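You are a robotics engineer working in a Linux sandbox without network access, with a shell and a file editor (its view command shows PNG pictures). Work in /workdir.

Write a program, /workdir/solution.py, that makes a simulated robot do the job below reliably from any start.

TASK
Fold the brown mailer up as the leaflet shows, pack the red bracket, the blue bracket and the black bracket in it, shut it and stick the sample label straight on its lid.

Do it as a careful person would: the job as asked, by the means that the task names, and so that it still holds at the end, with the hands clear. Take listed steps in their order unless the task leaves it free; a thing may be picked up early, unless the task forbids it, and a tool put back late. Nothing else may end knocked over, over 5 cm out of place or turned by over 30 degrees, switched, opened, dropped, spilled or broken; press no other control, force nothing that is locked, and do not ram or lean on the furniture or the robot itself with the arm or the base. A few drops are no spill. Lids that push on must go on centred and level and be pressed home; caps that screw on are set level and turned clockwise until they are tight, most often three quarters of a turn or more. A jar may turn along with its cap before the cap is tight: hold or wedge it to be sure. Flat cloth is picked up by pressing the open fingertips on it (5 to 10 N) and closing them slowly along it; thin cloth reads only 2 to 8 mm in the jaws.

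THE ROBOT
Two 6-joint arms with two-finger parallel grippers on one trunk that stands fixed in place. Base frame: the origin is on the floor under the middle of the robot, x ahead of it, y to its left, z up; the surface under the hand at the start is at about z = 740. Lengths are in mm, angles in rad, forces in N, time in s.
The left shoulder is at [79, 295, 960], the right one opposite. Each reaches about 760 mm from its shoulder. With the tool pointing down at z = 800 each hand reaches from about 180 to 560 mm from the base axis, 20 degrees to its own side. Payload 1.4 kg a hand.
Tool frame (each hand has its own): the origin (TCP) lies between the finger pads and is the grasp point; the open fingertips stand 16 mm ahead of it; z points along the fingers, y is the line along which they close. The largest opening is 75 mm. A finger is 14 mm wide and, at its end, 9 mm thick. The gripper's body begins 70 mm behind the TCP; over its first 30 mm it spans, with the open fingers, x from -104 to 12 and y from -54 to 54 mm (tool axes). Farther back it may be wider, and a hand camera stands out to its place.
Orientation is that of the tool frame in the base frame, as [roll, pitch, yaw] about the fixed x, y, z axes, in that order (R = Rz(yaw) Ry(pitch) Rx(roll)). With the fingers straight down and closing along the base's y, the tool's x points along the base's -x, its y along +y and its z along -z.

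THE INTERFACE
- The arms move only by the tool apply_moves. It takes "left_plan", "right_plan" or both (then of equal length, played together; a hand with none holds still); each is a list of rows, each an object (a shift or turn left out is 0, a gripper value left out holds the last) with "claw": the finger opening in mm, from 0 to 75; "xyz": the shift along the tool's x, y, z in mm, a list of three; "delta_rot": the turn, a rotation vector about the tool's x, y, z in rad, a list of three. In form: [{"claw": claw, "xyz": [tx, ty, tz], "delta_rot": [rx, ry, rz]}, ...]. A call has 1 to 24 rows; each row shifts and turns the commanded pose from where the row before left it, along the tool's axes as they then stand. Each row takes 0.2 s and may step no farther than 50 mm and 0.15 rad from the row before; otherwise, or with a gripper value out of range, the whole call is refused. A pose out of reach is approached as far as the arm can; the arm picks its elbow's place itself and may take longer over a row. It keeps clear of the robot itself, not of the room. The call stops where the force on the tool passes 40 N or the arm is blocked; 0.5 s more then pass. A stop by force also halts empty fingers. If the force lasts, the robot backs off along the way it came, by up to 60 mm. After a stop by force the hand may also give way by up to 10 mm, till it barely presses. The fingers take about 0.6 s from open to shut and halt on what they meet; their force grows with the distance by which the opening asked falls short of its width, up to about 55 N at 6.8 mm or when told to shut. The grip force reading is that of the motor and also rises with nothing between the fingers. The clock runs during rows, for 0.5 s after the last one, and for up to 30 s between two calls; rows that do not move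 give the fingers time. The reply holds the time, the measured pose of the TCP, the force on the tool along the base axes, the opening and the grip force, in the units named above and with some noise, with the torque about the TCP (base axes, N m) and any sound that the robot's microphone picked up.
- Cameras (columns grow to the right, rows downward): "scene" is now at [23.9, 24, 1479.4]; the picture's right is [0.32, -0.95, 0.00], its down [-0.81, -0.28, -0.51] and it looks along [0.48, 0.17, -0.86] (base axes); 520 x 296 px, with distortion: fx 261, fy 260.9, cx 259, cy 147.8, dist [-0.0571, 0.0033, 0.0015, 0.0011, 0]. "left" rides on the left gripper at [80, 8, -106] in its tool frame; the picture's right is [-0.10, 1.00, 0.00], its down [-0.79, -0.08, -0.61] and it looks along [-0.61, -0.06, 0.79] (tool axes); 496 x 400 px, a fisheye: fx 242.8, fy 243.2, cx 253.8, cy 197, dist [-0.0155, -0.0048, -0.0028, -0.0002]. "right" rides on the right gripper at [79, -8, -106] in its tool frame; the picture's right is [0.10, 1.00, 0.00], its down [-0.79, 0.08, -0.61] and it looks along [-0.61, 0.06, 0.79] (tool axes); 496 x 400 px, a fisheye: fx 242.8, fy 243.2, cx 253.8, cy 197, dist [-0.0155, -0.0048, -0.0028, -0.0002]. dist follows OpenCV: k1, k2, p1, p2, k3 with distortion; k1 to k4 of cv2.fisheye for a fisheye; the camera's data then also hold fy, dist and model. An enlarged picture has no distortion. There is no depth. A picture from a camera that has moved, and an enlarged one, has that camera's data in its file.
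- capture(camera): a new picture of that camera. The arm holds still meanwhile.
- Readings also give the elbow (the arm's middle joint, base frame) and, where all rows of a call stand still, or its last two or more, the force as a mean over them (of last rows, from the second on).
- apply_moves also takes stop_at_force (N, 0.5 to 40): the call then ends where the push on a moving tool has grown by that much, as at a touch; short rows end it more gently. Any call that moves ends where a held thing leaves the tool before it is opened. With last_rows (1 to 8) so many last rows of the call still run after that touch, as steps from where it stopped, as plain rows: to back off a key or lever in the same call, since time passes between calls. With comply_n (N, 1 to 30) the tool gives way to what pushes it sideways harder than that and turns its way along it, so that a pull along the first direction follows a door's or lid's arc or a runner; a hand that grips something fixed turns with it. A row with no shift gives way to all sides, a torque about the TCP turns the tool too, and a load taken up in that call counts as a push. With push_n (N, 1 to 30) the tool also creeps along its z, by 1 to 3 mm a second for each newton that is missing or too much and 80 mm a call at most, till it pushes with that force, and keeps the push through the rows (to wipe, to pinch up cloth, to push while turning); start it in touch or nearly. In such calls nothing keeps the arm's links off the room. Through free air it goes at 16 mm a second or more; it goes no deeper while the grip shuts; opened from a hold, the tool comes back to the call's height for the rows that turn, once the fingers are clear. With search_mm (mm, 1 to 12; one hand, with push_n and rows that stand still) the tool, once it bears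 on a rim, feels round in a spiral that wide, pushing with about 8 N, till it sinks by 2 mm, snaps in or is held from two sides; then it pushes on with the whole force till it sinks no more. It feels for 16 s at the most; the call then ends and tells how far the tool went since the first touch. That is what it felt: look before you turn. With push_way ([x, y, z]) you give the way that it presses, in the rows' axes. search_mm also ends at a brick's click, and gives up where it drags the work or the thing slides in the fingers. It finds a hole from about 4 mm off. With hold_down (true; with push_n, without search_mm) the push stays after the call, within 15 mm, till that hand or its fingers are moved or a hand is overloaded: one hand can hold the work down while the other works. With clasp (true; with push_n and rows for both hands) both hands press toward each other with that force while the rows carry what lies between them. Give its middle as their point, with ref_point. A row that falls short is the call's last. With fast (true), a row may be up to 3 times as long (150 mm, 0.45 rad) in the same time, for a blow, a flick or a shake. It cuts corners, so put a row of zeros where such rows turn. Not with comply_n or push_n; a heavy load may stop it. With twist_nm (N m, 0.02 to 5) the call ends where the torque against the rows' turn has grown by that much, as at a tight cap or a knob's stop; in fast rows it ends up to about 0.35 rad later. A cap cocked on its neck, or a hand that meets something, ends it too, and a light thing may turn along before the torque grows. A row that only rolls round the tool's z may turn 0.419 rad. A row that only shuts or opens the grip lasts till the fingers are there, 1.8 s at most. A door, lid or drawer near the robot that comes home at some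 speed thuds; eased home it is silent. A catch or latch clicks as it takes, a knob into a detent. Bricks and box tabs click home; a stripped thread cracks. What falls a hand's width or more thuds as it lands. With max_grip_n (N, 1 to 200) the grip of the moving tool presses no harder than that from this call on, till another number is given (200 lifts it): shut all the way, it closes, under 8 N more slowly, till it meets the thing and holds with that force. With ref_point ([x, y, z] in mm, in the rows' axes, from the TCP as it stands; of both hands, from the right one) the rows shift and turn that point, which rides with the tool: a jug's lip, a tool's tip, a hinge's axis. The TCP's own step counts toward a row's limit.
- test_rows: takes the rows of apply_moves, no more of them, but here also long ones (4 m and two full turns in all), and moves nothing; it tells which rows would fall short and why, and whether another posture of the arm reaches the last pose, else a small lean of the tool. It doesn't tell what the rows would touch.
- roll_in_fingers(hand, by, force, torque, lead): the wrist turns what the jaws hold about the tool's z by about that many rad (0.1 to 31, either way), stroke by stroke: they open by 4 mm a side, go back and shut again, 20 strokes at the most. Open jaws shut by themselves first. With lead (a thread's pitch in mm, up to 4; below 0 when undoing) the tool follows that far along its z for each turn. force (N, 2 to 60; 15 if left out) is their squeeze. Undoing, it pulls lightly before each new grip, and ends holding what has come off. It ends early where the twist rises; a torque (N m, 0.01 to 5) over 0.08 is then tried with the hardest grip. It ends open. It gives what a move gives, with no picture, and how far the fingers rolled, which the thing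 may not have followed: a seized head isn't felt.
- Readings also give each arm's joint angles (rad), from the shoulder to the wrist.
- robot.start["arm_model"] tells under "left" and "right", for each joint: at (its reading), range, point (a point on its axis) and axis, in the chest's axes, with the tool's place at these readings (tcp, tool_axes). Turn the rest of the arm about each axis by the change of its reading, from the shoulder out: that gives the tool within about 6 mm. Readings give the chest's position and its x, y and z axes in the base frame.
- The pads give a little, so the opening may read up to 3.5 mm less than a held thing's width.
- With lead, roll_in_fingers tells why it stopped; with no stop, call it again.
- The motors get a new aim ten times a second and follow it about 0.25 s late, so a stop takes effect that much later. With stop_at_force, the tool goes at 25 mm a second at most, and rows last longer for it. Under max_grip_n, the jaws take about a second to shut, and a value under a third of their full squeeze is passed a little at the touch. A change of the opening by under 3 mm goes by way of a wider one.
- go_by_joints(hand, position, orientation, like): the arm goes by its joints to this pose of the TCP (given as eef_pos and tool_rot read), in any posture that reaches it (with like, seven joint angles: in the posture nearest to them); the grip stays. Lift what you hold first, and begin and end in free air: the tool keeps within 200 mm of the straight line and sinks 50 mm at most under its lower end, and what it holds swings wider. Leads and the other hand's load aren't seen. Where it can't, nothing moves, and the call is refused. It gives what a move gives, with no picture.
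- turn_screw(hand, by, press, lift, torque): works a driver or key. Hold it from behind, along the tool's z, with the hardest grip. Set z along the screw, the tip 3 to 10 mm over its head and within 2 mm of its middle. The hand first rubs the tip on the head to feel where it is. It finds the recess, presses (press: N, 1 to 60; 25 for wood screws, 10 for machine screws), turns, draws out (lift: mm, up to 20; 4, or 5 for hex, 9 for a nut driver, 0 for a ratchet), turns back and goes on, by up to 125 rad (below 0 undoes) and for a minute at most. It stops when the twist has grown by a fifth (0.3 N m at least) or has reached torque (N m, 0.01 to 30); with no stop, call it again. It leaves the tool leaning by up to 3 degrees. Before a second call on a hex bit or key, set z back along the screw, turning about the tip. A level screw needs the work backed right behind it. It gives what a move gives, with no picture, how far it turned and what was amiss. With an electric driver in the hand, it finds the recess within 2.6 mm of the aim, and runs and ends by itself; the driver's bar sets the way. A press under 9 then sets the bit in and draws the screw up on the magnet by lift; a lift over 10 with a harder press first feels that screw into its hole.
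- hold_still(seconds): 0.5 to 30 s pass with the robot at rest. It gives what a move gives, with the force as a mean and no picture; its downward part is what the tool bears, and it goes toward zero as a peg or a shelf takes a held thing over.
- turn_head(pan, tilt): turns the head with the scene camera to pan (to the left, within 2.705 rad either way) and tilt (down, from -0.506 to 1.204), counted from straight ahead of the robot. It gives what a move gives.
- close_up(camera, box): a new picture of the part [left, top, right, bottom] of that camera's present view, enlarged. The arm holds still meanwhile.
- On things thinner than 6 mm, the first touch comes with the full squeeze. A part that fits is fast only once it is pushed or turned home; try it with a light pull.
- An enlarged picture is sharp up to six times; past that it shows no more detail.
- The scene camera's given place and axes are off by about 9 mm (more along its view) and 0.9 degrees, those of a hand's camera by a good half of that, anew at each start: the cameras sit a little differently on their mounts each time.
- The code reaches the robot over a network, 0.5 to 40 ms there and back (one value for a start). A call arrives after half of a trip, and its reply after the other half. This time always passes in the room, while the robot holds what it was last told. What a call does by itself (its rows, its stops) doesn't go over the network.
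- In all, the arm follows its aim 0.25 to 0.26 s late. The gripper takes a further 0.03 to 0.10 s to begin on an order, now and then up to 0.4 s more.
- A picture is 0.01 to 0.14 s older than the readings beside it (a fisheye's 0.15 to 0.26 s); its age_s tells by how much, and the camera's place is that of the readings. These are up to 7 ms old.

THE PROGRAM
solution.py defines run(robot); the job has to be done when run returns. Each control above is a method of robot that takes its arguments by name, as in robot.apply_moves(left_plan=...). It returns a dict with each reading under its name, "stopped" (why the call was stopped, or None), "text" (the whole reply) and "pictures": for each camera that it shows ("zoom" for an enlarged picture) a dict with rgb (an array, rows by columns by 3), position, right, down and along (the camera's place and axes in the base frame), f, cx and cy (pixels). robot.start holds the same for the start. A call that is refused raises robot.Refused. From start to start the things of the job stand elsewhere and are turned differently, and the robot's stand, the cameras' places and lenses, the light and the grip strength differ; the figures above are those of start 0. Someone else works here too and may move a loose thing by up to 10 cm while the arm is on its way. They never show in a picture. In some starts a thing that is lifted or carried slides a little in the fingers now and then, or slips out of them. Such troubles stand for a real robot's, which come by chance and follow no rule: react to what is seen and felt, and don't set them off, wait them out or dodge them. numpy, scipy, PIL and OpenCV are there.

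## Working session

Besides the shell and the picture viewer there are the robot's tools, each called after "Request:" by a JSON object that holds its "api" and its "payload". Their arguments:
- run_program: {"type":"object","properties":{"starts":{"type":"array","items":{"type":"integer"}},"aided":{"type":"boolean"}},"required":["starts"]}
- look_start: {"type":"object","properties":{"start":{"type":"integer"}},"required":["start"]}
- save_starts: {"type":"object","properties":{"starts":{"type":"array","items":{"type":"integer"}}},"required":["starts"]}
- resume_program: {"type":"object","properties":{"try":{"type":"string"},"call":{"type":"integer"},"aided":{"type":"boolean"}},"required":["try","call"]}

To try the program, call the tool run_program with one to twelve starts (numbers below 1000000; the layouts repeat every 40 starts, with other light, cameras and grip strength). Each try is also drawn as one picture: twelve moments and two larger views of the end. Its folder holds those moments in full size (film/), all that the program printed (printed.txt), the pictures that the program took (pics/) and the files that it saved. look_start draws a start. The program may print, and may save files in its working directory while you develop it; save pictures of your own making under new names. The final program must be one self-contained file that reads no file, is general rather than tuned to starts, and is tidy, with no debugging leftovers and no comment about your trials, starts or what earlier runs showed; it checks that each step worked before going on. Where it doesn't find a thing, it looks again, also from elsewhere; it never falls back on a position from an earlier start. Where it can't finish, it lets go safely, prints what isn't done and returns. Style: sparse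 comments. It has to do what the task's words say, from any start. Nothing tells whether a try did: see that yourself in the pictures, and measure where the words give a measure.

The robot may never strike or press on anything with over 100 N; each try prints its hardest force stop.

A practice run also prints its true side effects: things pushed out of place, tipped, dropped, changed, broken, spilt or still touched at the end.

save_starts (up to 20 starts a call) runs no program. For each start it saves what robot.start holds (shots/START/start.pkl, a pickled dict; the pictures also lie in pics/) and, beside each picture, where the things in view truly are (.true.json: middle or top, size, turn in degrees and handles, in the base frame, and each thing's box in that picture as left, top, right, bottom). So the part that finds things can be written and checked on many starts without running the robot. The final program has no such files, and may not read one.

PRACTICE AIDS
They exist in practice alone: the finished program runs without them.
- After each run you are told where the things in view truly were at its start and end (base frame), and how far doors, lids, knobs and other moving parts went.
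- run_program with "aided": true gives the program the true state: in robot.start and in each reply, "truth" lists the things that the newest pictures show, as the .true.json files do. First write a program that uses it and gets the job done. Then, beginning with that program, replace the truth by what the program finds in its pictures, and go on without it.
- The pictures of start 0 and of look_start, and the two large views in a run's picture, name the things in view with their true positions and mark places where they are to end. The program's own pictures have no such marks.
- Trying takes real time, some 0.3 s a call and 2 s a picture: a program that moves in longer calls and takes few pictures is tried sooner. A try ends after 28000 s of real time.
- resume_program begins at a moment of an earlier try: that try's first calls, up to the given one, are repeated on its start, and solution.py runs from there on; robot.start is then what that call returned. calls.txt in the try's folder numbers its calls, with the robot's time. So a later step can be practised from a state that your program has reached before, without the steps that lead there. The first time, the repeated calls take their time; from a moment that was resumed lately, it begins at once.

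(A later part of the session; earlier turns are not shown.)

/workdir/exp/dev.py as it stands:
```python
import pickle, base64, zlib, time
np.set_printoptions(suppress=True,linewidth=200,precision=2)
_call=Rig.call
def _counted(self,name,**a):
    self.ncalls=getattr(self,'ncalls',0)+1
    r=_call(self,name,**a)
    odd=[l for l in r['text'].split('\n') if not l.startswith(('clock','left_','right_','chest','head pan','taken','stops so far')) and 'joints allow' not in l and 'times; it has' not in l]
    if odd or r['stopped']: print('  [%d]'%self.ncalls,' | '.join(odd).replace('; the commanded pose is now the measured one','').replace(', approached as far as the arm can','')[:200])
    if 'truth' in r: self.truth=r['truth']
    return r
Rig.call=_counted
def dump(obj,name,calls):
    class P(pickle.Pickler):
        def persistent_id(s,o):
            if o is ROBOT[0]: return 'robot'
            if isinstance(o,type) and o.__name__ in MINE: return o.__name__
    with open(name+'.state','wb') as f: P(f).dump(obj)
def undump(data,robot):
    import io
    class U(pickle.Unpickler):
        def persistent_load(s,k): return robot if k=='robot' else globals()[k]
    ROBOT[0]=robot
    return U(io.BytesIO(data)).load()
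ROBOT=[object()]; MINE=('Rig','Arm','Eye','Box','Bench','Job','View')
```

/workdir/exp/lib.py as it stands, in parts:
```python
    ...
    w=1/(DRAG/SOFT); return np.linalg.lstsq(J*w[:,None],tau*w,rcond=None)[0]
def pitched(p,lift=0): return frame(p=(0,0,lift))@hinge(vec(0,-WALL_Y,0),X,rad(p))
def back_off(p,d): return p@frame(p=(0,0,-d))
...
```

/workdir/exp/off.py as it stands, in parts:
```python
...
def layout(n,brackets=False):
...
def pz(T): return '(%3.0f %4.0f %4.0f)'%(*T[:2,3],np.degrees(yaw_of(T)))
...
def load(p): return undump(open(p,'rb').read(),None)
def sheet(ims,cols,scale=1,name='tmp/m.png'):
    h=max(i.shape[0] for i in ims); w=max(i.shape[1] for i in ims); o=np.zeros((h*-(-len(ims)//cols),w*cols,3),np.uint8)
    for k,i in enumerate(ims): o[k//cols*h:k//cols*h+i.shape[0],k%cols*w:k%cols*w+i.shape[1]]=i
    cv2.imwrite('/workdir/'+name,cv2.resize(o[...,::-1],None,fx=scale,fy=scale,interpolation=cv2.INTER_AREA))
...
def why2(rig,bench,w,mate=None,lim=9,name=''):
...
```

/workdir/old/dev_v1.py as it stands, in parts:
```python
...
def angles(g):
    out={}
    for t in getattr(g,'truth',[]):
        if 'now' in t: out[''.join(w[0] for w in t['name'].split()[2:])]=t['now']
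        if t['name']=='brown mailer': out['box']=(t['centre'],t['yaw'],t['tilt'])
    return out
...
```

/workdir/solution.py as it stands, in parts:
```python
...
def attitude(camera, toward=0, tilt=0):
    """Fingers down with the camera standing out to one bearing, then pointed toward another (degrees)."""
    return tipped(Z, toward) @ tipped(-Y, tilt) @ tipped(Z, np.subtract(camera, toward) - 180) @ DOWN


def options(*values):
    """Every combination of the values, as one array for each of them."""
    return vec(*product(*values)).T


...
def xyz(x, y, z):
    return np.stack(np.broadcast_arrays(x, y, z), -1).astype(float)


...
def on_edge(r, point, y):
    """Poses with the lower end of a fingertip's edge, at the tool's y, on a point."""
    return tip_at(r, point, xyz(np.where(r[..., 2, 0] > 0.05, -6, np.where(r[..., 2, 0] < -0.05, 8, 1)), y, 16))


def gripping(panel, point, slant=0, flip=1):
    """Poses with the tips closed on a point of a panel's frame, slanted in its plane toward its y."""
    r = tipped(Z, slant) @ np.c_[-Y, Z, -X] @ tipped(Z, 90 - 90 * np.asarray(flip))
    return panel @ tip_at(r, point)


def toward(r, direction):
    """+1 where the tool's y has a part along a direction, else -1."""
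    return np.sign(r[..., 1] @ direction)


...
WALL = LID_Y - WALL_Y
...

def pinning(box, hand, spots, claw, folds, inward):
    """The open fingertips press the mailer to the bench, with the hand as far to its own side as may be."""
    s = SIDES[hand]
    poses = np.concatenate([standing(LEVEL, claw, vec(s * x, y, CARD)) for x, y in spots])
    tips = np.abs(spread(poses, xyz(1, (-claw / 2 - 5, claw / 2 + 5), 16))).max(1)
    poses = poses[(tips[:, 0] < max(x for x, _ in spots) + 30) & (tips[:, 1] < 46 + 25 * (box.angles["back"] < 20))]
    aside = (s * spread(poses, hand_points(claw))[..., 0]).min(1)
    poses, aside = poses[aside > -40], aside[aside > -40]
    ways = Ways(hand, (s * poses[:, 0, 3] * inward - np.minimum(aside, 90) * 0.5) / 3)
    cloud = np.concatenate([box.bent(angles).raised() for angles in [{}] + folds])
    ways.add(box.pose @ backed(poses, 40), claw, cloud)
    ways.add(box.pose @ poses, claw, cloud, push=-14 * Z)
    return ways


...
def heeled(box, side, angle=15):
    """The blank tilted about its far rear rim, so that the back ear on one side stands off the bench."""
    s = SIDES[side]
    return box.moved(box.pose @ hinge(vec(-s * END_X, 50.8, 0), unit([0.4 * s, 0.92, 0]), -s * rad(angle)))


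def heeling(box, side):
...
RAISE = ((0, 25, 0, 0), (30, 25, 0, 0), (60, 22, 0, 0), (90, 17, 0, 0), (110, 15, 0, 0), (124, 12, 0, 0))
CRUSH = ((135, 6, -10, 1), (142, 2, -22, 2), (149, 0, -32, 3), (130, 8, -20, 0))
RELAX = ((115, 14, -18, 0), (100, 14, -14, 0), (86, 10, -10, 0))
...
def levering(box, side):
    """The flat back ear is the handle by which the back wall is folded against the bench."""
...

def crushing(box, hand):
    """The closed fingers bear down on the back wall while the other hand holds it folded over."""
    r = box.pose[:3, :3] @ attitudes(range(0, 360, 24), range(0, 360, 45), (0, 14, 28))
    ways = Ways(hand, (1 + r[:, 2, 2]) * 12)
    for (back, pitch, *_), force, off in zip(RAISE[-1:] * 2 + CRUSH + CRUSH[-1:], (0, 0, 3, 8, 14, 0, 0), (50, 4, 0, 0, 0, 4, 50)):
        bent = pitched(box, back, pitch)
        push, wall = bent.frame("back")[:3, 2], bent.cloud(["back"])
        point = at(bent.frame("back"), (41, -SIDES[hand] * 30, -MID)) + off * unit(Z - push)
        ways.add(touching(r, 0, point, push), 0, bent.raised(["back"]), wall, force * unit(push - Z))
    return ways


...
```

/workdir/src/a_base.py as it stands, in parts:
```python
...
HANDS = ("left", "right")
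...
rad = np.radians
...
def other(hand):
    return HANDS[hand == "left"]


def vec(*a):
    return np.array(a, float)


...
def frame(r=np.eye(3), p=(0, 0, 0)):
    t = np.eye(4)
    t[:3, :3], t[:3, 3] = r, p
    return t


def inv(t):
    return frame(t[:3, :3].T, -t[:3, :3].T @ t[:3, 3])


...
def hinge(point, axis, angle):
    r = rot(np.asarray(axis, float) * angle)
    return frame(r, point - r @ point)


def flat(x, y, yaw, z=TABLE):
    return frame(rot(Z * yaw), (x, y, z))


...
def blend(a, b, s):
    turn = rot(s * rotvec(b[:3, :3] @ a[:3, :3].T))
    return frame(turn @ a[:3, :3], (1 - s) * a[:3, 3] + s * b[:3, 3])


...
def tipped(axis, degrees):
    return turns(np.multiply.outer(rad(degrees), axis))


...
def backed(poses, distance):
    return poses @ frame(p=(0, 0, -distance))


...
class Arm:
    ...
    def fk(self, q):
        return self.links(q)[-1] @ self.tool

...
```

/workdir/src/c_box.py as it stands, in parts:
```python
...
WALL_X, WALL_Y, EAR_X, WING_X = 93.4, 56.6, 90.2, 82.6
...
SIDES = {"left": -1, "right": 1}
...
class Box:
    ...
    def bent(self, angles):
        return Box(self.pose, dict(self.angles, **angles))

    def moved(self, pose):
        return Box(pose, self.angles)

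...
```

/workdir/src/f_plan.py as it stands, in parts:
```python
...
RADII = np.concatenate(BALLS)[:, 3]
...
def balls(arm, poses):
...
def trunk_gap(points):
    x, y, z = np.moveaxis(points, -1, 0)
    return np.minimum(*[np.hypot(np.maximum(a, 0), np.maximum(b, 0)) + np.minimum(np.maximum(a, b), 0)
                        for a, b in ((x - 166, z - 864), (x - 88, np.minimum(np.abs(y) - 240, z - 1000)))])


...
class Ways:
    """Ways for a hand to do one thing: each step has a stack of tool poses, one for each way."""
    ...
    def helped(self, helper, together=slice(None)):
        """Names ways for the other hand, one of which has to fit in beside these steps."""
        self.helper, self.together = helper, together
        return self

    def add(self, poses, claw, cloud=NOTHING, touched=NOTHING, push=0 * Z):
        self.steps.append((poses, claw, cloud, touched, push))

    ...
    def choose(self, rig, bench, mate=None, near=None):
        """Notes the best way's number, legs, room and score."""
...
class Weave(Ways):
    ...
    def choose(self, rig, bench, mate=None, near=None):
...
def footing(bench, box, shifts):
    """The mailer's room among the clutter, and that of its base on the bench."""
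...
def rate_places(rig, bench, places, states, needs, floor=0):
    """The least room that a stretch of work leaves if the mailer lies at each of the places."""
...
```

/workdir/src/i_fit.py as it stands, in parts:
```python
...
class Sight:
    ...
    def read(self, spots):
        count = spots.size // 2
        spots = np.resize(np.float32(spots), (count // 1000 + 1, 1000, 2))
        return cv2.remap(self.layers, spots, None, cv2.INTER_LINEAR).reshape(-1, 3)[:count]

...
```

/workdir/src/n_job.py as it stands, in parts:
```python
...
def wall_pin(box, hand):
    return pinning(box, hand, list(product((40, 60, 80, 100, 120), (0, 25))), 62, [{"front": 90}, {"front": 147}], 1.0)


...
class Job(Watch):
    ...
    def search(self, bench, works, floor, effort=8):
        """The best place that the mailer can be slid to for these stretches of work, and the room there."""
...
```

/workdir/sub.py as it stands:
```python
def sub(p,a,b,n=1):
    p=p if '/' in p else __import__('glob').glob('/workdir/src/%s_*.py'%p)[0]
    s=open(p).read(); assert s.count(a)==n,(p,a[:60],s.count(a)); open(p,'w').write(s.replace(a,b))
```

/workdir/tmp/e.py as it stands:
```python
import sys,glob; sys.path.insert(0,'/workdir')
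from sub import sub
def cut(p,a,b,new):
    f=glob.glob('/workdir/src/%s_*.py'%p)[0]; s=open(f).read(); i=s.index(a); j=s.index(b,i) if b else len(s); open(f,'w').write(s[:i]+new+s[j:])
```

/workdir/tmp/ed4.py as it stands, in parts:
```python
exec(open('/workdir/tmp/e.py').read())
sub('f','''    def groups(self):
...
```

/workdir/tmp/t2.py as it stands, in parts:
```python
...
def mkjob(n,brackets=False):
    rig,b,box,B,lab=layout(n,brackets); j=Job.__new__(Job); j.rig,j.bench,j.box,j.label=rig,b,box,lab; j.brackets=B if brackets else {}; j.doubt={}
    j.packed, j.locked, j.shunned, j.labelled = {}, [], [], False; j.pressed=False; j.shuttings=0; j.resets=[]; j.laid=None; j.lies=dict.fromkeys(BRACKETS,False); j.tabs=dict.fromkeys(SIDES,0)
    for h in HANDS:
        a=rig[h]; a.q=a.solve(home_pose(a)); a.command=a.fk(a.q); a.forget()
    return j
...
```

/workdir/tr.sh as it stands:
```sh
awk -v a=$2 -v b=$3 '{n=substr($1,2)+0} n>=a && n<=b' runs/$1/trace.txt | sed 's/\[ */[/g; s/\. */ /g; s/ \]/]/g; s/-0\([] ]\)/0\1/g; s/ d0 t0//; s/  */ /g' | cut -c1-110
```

View /workdir/runs/133_start23/pics/000_scene.png

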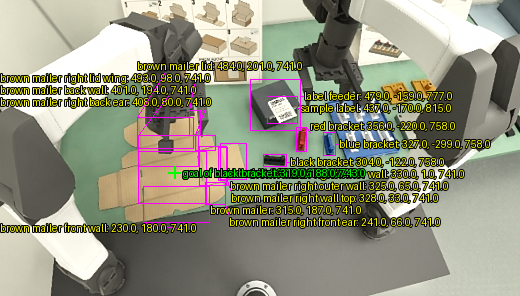

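```bash
cd /workdir; bash tr.sh 131_start47 112 140; echo; bash tr.sh 131_start59 150 190; cat > tmp/a1.py <<'E'
exec(open('/workdir/exp/off.py').read())
rig=layout(0)[0]; arm=rig['right']; im=np.full((600,1500,3),255,np.uint8)
for Q,t in pickle.load(open(glob.glob('runs/125_*/body.pkl')[0],'rb')):
    m=re.search(r'row (\d+): ([^;]*); short by ([\d.]+)',t)
    k=int(m[1])-1 if m else len(Q)-1
    if m and 'other arm' in m[2]: continue
    P=arm.fk(Q[k]); b=balls(arm,P); g=trunk_gap(b)-RADII; i=g.argmin(); p=b[i]
    col=(255,0,0) if m else (0,170,0)
    cv2.circle(im,(int(400-p[1]),int(600-(p[0]-RADII[i])*2)),3,col,-1); cv2.circle(im,(int(1150-p[1]),int(300-(p[2]-RADII[i]-850)*2)),3,col,-1)
cv2.line(im,(0,600-332),(750,600-332),(0,0,0),1); cv2.line(im,(400,0),(400,600),(0,0,0),1);cv2.line(im,(1150,0),(1150,600),(0,0,0),1)
sheet([im],1,0.7)
E
OMP_NUM_THREADS=1 python3 tmp/a1.py
```

```text
#112 m l [-43 -82 3] err [1 -5 -4] [-1 -1 0] w61 9/61 g3 F17 
#113 g l [-43 -83 4] err [1 -6 -3] [-2 -1 0] w59 9/58 g12 F16 
#114 m l [-43 -82 6] err [1 -6 -4] [-1 -1 0] w59 5/58 g10 F17 
#115 m l [-43 -80 8] err [1 -5 -5] [-1 -1 0] w59 3/58 g9 F17 
#116 m l [-42 -80 10] err [2 -6 -5] [0 -1 0] w59 0/58 g7 F17 
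#117 g l [-43 -81 10] err [1 -6 -5] [-1 -1 0] w56 7/55 g10 F16 
#118 m l [-43 -79 12] err [1 -7 -6] [-1 -1 0] w56 5/55 g9 F17 
#119 m l [-42 -78 14] err [2 -7 -6] [0 -1 0] w56 0/55 g6 F18 
#120 g l [-42 -78 14] err [2 -7 -6] [-1 -1 0] w51 4/51 g2 F16 
#121 m l [-43 -77 15] err [1 -9 -6] [-1 -1 0] w51 3/51 g1 F17 
#122 g l [-43 -77 15] err [1 -9 -6] [-2 -1 0] w50 1/48 g9 F17 
#123 m l [-42 -75 17] err [2 -10 -6] [-1 -1 0] w50 0/48 g8 F18 
#124 w l [-43 -76 17] err [1 -10 -6] [-1 -1 0] w49 9/48 g8 F18 
#125 m l [-43 -70 19] err [1 -5 -4] [-1 -1 -1] w48 1/48 g0 F8 
#126 m l [-43 -78 26] err [1 -4 -3] [-1 -1 0] w73 8/75 g0 F9 
#127 m l [-41 -77 77] err [3 3 0] [0 -1 0] w74 5/75 g0 F3 
#136 m l [-44 -82 29] err [0 0 0] [0 0 0] w74 5/75 g0 F1 
#137 m l [-45 -83 -2] err [-1 -1 -3] [0 0 0] w74 5/75 g0 F19 
#138 g l [-46 -82 -2] err [-2 0 -3] [0 0 0] w62 9/62 g4 F18 
#139 g l [-46 -83 -2] err [-2 -1 -3] [0 0 0] w59 8/59 g5 F19 
#140 m l [-46 -82 3] err [-2 -6 -5] [-1 0 0] w59 5/59 g1 F17 

#150 m l [-44 -71 26] err [0 3 -3] [1 0 0] w74 3/75 g0 F6 
#151 m l [-44 -80 76] err [0 0 0] [0 0 0] w74 7/75 g0 F4 
#160 m l [-45 -81 31] err [-1 1 -1] [0 0 0] w74 7/74 g0 F2 
#161 m l [-43 -81 -2] err [1 1 -4] [0 0 0] w74 6/74 g0 F20 
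#162 g l [-44 -80 -3] err [0 2 -4] [1 0 0] w62 4/61 g5 F19 
#163 g l [-43 -80 -3] err [1 2 -4] [0 0 0] w58 9/58 g9 F19 
#164 m l [-42 -79 4] err [2 -3 -3] [-1 0 0] w57 5/58 g2 F16 
#165 g l [-41 -79 4] err [3 -3 -3] [-1 0 0] w56 2/54 g7 F15 
#166 m l [-42 -78 6] err [2 -4 -4] [-1 -1 0] w55 8/54 g4 F18 
#167 g l [-40 -81 7] err [4 -7 -3] [-1 -1 0] w51 9/51 g2 F14 
#168 m l [-41 -79 9] err [3 -8 -3] [-1 -1 0] w51 8/51 g2 F14 
#169 g l [-41 -79 9] err [3 -8 -3] [-2 -1 0] w50 0/48 g12 F15 
#170 m l [-41 -78 11] err [3 -8 -3] [-1 -1 0] w50 0/48 g12 F14 
#171 m l [-41 -76 13] err [3 -7 -4] [-1 -1 0] w49 9/48 g11 F14 
#172 m l [-42 -74 14] err [2 -7 -4] [-1 -1 1] w49 8/48 g10 F13 
#173 m l [-44 -66 16] err [0 0 -5] [0 -1 0] w48 6/48 g5 F15 
#174 g l [-43 -67 17] err [1 0 -4] [0 -1 0] w47 1/45 g13 F14 
#175 m l [-44 -65 17] err [0 0 -5] [1 -1 0] w47 5/45 g14 F15 
#176 w l [-43 -64 17] err [1 0 -5] [1 -1 0] w47 5/45 g14 F15 
#177 m l [-42 -68 22] err [2 -4 -1] [-1 -1 0] w46 5/45 g9 F6 
#178 m l [-42 -74 27] err [2 0 -2] [0 -1 0] w74 5/75 g0 F6 
#179 m l [-43 -79 75] err [1 1 -1] [0 0 0] w74 9/75 g0 F5 
#188 m r [-56 -105 27] err [-1 -1 1] [0 0 0] w30 1/30 g0 F5 
#189 m r [-44 -86 18] err [2 0 0] [0 0 0] w30 1/30 g0 F2 
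```

View /workdir/tmp/m.png

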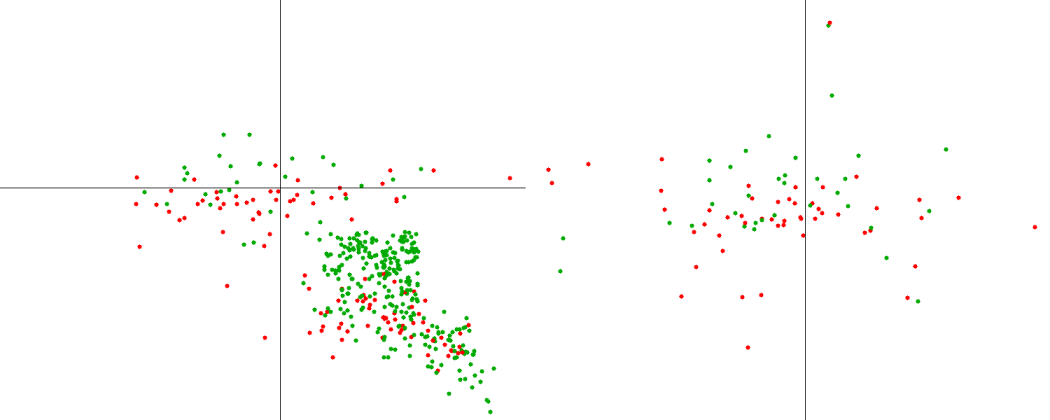

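```bash
cd /workdir; cat > tmp/f2.py <<'E'
exec(open('/workdir/tmp/t2.py').read().split("if __name__")[0])
P=np.array([flat(x,y,rad(yaw)) for x in range(280,461,20) for y in range(-120,341,25) for yaw in range(-160,-19,10)])
for n in map(int,sys.argv[1:]):
    j=mkjob(n); box=j.box.bent({'front':84}); print('L',n,j.bench.front,'feeder',pz(j.label),'wall',int(j.bench.blocks['wall'][0][1,3]-j.bench.blocks['wall'][1][1]))
    for h in HANDS:
        st=[box,pitched(box,90,15),pitched(box,148,0)]; needs=[levering(box,h),heeling(box,h),crushing(box,other(h))]
        r=rate_places(j.rig,j.bench,P,st,needs,-20)
        for k in np.argsort(-r)[:2]:
            b=box.moved(P[k]); print('  ',h,pz(P[k]),'%.0f'%r[k],'foot',[int(footing(j.bench,s,(P[k]@inv(box.pose))[None])[0]) for s in st])
            if k==r.argmax():
              for nm,w in (('lever',levering(b,h)),('heel',heeling(b,h))):
                why2(j.rig,j.bench,w,name='    '+nm,lim=5)
E
(OMP_NUM_THREADS=1 python3 tmp/f2.py 1 25 11 22 > tmp/d4.txt 2>&1 &  OMP_NUM_THREADS=1 python3 tmp/f2.py 23 39 20 19 > tmp/d19.txt 2>&1; wait); cat tmp/d4.txt tmp/d19.txt | cut -c1-170 | grep -v "{}"
```

```text
L 1 190.0 feeder (534 54 -100) wall 660
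   left (400 55 -160) -20 foot [-20, -37, -7]
       lever left room -99 way 2 {'reach': (-99, 0)}
   left (380 130 -130) -21 foot [-20, 37, 37]
   right (340 230 -110) -11 foot [-10, 50, 32]
   right (340 255 -110) -11 foot [-10, 50, 32]
L 25 195.0 feeder (476 -219 -85) wall 525
   left (380 -45 -30) -20 foot [-12, -20, -12]
       lever left room -99 way 2 {'reach': (-99, 0)}
   left (340 -95 -60) -20 foot [-7, -20, -7]
   right (340 305 -110) -9 foot [-4, -4, -4]
       lever right room -9 way 2 {'trunk': (-9, 8)}
       heel left room -5 way 33 {'wall': (-5, 3)}
   right (340 280 -110) -9 foot [-4, 20, 20]
L 11 200.0 feeder (509 -153 -70) wall 520
   left (380 -95 -50) -20 foot [-8, -20, -7]
       lever left room -99 way 2 {'reach': (-99, 3)}
   left (340 330 -120) -21 foot [-19, -20, -19]
   right (340 280 -110) -9 foot [-1, 18, 19]
       lever right room -9 way 2 {'trunk': (-9, 8)}
       heel left room 2 way 15 {'reach': (2, 1)}
   right (340 255 -110) -9 foot [-1, 43, 32]
L 22 235.0 feeder (561 -126 -76) wall 565
   left (280 -70 -110) -20 foot [-20, -20, -20]
   left (280 30 -110) -20 foot [-20, -20, -20]
   right (340 255 -100) 3 foot [32, 50, 38]
       heel left room 3 way 13 {'wall': (3, 3)}
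   right (360 330 -110) 0 foot [12, 11, 12]
L 23 200.0 feeder (437 -170 -75) wall 585
   left (360 330 -110) -21 foot [-20, 36, 36]
   left (360 280 -110) -21 foot [-20, 50, 50]
   right (320 330 -100) -3 foot [17, 30, 17]
       lever right room -2 way 2 {'leaflet': (4, 0), 'trunk': (-2, 7)}
       heel left room -3 way 23 {'wall': (-3, 3)}
   right (320 255 -100) -6 foot [17, 50, 17]
L 39 200.0 feeder (441 -147 -70) wall 460
   left (360 -95 -140) -20 foot [-7, -20, -9]
       lever left room -99 way 2 {'reach': (-99, 0)}
   left (320 255 -80) -20 foot [-20, -18, -20]
   right (320 230 -100) -13 foot [5, 5, 5]
       lever right room -9 way 2 {'feeder': (-9, 2), 'label': (-9, 2), 'leaflet': (-8, 0), 'trunk': (-2, 7)}
       heel left room -3 way 8 {'trunk': (-3, 3), 'own': (-2, 1)}
   right (340 205 -110) -14 foot [0, 32, 32]
L 20 205.0 feeder (480 -89 -117) wall 590
   left (300 -70 -60) -20 foot [-19, -20, -19]
       lever left room -99 way 2 {'reach': (-99, 2)}
   left (320 -70 -60) -20 foot [-19, -20, -19]
   right (320 330 -100) -2 foot [24, 35, 18]
       lever right room -2 way 2 {'trunk': (-2, 7)}
       heel left room 2 way 23 {'wall': (2, 3)}
   right (340 330 -110) -9 foot [10, 41, 38]
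L 19 250.0 feeder (495 -103 -57) wall 670
   left (380 30 -70) -20 foot [-12, -20, -12]
       lever left room -99 way 2 {'reach': (-99, 0)}
   left (460 105 -40) -20 foot [-20, -29, -20]
   right (380 330 -110) 1 foot [12, 50, 50]
       lever right room 1 way 2 {'feeder': (1, 0)}
   right (360 330 -110) -0 foot [32, 44, 44]
```

```bash
cd /workdir; cat > tmp/ed5.py <<'E'
exec(open('/workdir/tmp/e.py').read())
sub('g','''def pinning(box, hand, spots''','''def hoisting(box, hand):
    """One finger's pad walks the raised front wall's edge up and over."""
    x, slant, camera, lean = options((66, 44, 24), (-28, -14, 0, 14, 28), (0, 180), (0, 10))
    ways, start = Ways(hand, np.abs(slant) / 7 + lean / 5), box.angles["front"]
    r = tipped(-X, lean) @ tipped(Y, slant) @ attitude(camera)
    for angle, out, up, force in ((start, 9, 45, 0), (start, 9, 0, 0), (start, 0, 0, 5), (45, 0, 0, 6), (65, 0, 0, 6),
                                  (85, 0, 0, 5), (112, 0, 0, 6), (80, 0, 0, 0), (50, 12, 0, 0), (50, 12, 45, 0)):
        point = xyz(SIDES[hand] * x, -WALL_Y - WALL * np.cos(rad(angle)) - out, max(WALL * np.sin(rad(angle)) - 17, 3) + up)
        ways.add(box.pose @ on_edge(r, point, -toward(r, Y) * 37.5), 75, push=box.pose[:3, 1] * force)
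    return ways


def pinning(box, hand, spots''')
cut('g','def pitched(','def crushing(','''def pitched(box, back, pitch, drift=np.eye(4)):
    """The blank as the back wall is levered up. Once its lid is off the bench, it may be drawn farther back."""
    pose = box.pose @ blend(np.eye(4), drift, min(back / 80, 1))
    return box.bent({"back": back}).moved(pose @ hinge(vec(0, -WALL_Y, 0), X, rad(pitch)))


def levering(box, side, drift):
    """The flat back ear is the handle by which the back wall is folded against the bench."""
    s, ear = SIDES[side], side + " back ear"
    slant, = options((22, 25, 28, 32))
    ways = Ways(side, np.abs(slant - 28) / 3)

    def grip(state, angle):
        return gripping(state.bent({ear: angle}).frame(ear), vec(29, 16 * s, 0), slant * s, s)

    first = grip(heeled(box, side), 12) if box.angles["back"] < 30 else grip(box, box.angles[ear])
    ways.add(backed(first, 60), 60)
    ways.add(first, 60)
    for back, pitch, angle, force in tuple(row for row in RAISE if row[0] > box.angles["back"] - 5) + CRUSH + RELAX:
        ways.add(grip(pitched(box, back, pitch, drift), angle), 0, push=-Z * force)
    ways.add(backed(ways.steps[-1][0], 50), 24)
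    return ways


''')
E
python3 tmp/ed5.py; cat > tmp/f2.py <<'E'
exec(open('/workdir/tmp/t2.py').read().split("if __name__")[0])
P=np.array([flat(x,y,rad(yaw)) for x in range(280,461,20) for y in range(80,341,25) for yaw in range(-140,-69,10)])
for n in map(int,sys.argv[1:]):
    j=mkjob(n); b=j.box.bent({'front':22}); out=[]
    for h in HANDS:
        pin=wall_pin(b,other(h)); w=hoisting(b,h).helped(pin,slice(1,7,2)).choose(j.rig,j.bench); out.append(round(w.room))
    box=j.box.bent({'front':84}); print('L',n,j.bench.front,'hoist',out); h='right'
    for d,dx,t in ((0,0,0),(50,-15,0),(90,-25,0),(70,-30,-12),(100,-50,-20)):
        D=flat(dx,d,rad(t),0); e=box.moved(box.pose@D)
        st=[box,pitched(box,30,25,D),pitched(box,86,10,D),e.bent({'back':80})]; needs=[levering(box,h,D),heeling(box,h),crushing(e,other(h))]
        r=rate_places(j.rig,j.bench,P,st,needs,-12); k=r.argmax(); b=box.moved(P[k])
        print('  ',(d,dx,t),pz(P[k]),'%.0f'%r[k],(r>0).sum(),'foot',[int(footing(j.bench,s,(P[k]@inv(box.pose))[None])[0]) for s in st],end=' ')
        if d==70:
            why2(j.rig,j.bench,levering(b,h,D),lim=8); why2(j.rig,j.bench,heeling(b,h),lim=8)
        else: print()
E
(OMP_NUM_THREADS=1 python3 tmp/f2.py 1 25 11 22 31 > tmp/d4.txt 2>&1 &  OMP_NUM_THREADS=1 python3 tmp/f2.py 23 39 20 19 0 > tmp/d19.txt 2>&1; wait); cat tmp/d4.txt tmp/d19.txt | cut -c1-170
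```

```text
L 1 190.0 hoist [0, -99]
   (0, 0, 0) (340 205 -110) -11 0 foot [-10, 50, 50, 50] 
   (50, -15, 0) (280 230 -100) 2 2 foot [10, 30, 50, 50] 
   (90, -25, 0) (300 280 -110) 12 9 foot [13, 47, 50, 50] 
   (70, -30, -12) (320 280 -110) -7 0 foot [1, 50, 50, 50]     right room -7 way 3 {'feeder': (-3, 0), 'label': (-6, 0), 'trunk': (-7, 7)}
    left room 13 way 3 {}
   (100, -50, -20) (320 280 -110) -2 0 foot [1, 50, 14, 15] 
L 25 195.0 hoist [-12, -99]
   (0, 0, 0) (340 305 -110) -9 0 foot [-4, -3, -4, -4] 
   (50, -15, 0) (320 205 -110) 7 2 foot [15, 50, 50, 50] 
   (90, -25, 0) (320 205 -110) 8 18 foot [15, 50, 50, 50] 
   (70, -30, -12) (340 180 -110) -4 0 foot [-4, 50, 43, 41]     right room 2 way 3 {'feeder': (2, 0), 'trunk': (7, 7)}
    left room 13 way 3 {}
   (100, -50, -20) (320 180 -110) -0 0 foot [15, 50, 15, 13] 
L 11 200.0 hoist [17, 9]
   (0, 0, 0) (340 280 -110) -9 0 foot [-1, 20, 19, 19] 
   (50, -15, 0) (340 255 -110) -1 0 foot [-1, 41, 45, 45] 
   (90, -25, 0) (340 280 -120) 9 16 foot [8, 38, 43, 46] 
   (70, -30, -12) (340 255 -110) -1 0 foot [-1, 43, 46, 46]     right room 6 way 3 {'feeder': (6, 0), 'trunk': (7, 7)}
    left room 9 way 5 {}
   (100, -50, -20) (340 255 -110) -7 0 foot [-1, 45, -6, -4] 
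L 22 235.0 hoist [28, 13]
   (0, 0, 0) (340 255 -100) 3 5 foot [32, 50, 50, 50] 
   (50, -15, 0) (360 305 -110) 14 45 foot [14, 37, 38, 46] 
   (90, -25, 0) (340 280 -120) 22 67 foot [23, 50, 50, 50] 
   (70, -30, -12) (360 305 -110) 14 16 foot [14, 36, 43, 44]     right room 15 way 3 {}
    left room 20 way 15 {}
   (100, -50, -20) (340 280 -110) 14 10 foot [34, 50, 28, 26] 
L 31 225.0 hoist [-11, 2]
   (0, 0, 0) (360 205 -110) 0 2 foot [10, 41, 42, 42] 
   (50, -15, 0) (360 180 -110) 10 14 foot [10, 50, 50, 50] 
   (90, -25, 0) (360 205 -120) 20 28 foot [20, 50, 50, 42] 
   (70, -30, -12) (360 180 -110) 10 11 foot [10, 50, 50, 50]     right room 15 way 3 {}
    left room 13 way 5 {}
   (100, -50, -20) (340 155 -110) 4 3 foot [30, 50, 18, 16] 
L 23 200.0 hoist [6, 23]
   (0, 0, 0) (320 330 -100) -3 0 foot [17, 30, 31, 31] 
   (50, -15, 0) (320 255 -110) 7 4 foot [19, 50, 50, 50] 
   (90, -25, 0) (320 305 -110) 11 16 foot [19, 50, 50, 50] 
   (70, -30, -12) (340 255 -110) -1 0 foot [0, 50, 50, 50]     right room 4 way 3 {'feeder': (4, 2), 'trunk': (7, 7)}
    left room 9 way 5 {}
   (100, -50, -20) (320 255 -110) -0 0 foot [19, 50, 27, 25] 
L 39 200.0 hoist [-9, 9]
   (0, 0, 0) (340 205 -110) -12 0 foot [0, 31, 32, 32] 
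   (50, -15, 0) (340 205 -110) -12 0 foot [0, 36, 39, 39] 
   (90, -25, 0) (340 230 -130) -7 0 foot [-2, 28, 26, 25] 
   (70, -30, -12) (320 205 -100) -12 0 foot [17, 29, 18, 18]     right room -12 way 2 {'feeder': (-10, 2), 'label': (-12, 2), 'leaflet': (-9, 0)}
    left room -11 way 26 {'trunk': (-11, 2)}
   (100, -50, -20) (320 205 -100) -12 0 foot [17, 17, 6, 6] 
L 20 205.0 hoist [1, 17]
   (0, 0, 0) (320 330 -100) -2 0 foot [24, 36, 36, 36] 
   (50, -15, 0) (340 330 -110) 10 6 foot [10, 37, 42, 40] 
   (90, -25, 0) (360 330 -130) 12 17 foot [22, 50, 15, 14] 
   (70, -30, -12) (340 330 -110) 8 3 foot [10, 39, 50, 50]     right room 8 way 2 {}
    left room 15 way 15 {}
   (100, -50, -20) (320 330 -100) 2 1 foot [24, 22, 13, 14] 
L 19 250.0 hoist [-99, -99]
   (0, 0, 0) (380 330 -110) 1 1 foot [12, 50, 50, 50] 
   (50, -15, 0) (320 330 -100) 7 11 foot [18, 37, 50, 50] 
   (90, -25, 0) (380 330 -130) 16 20 foot [36, 50, 32, 35] 
   (70, -30, -12) (320 330 -100) 7 6 foot [18, 39, 50, 50]     right room 7 way 2 {'reach': (7, 1)}
    left room 13 way 13 {}
   (100, -50, -20) (320 330 -100) 7 6 foot [18, 48, 50, 50] 
L 0 290.0 hoist [-1, -99]
   (0, 0, 0) (380 330 -110) -6 0 foot [24, 24, 24, 24] 
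   (50, -15, 0) (420 330 -140) 5 2 foot [42, 50, 50, 50] 
   (90, -25, 0) (400 330 -140) 19 6 foot [22, 50, 48, 47] 
   (70, -30, -12) (420 330 -140) 5 2 foot [42, 50, 9, 8]     right room 5 way 2 {'label': (5, 0)}
    left room 28 way 17 {}
   (100, -50, -20) (380 280 -140) -1 0 foot [2, 39, 10, 9] 
```

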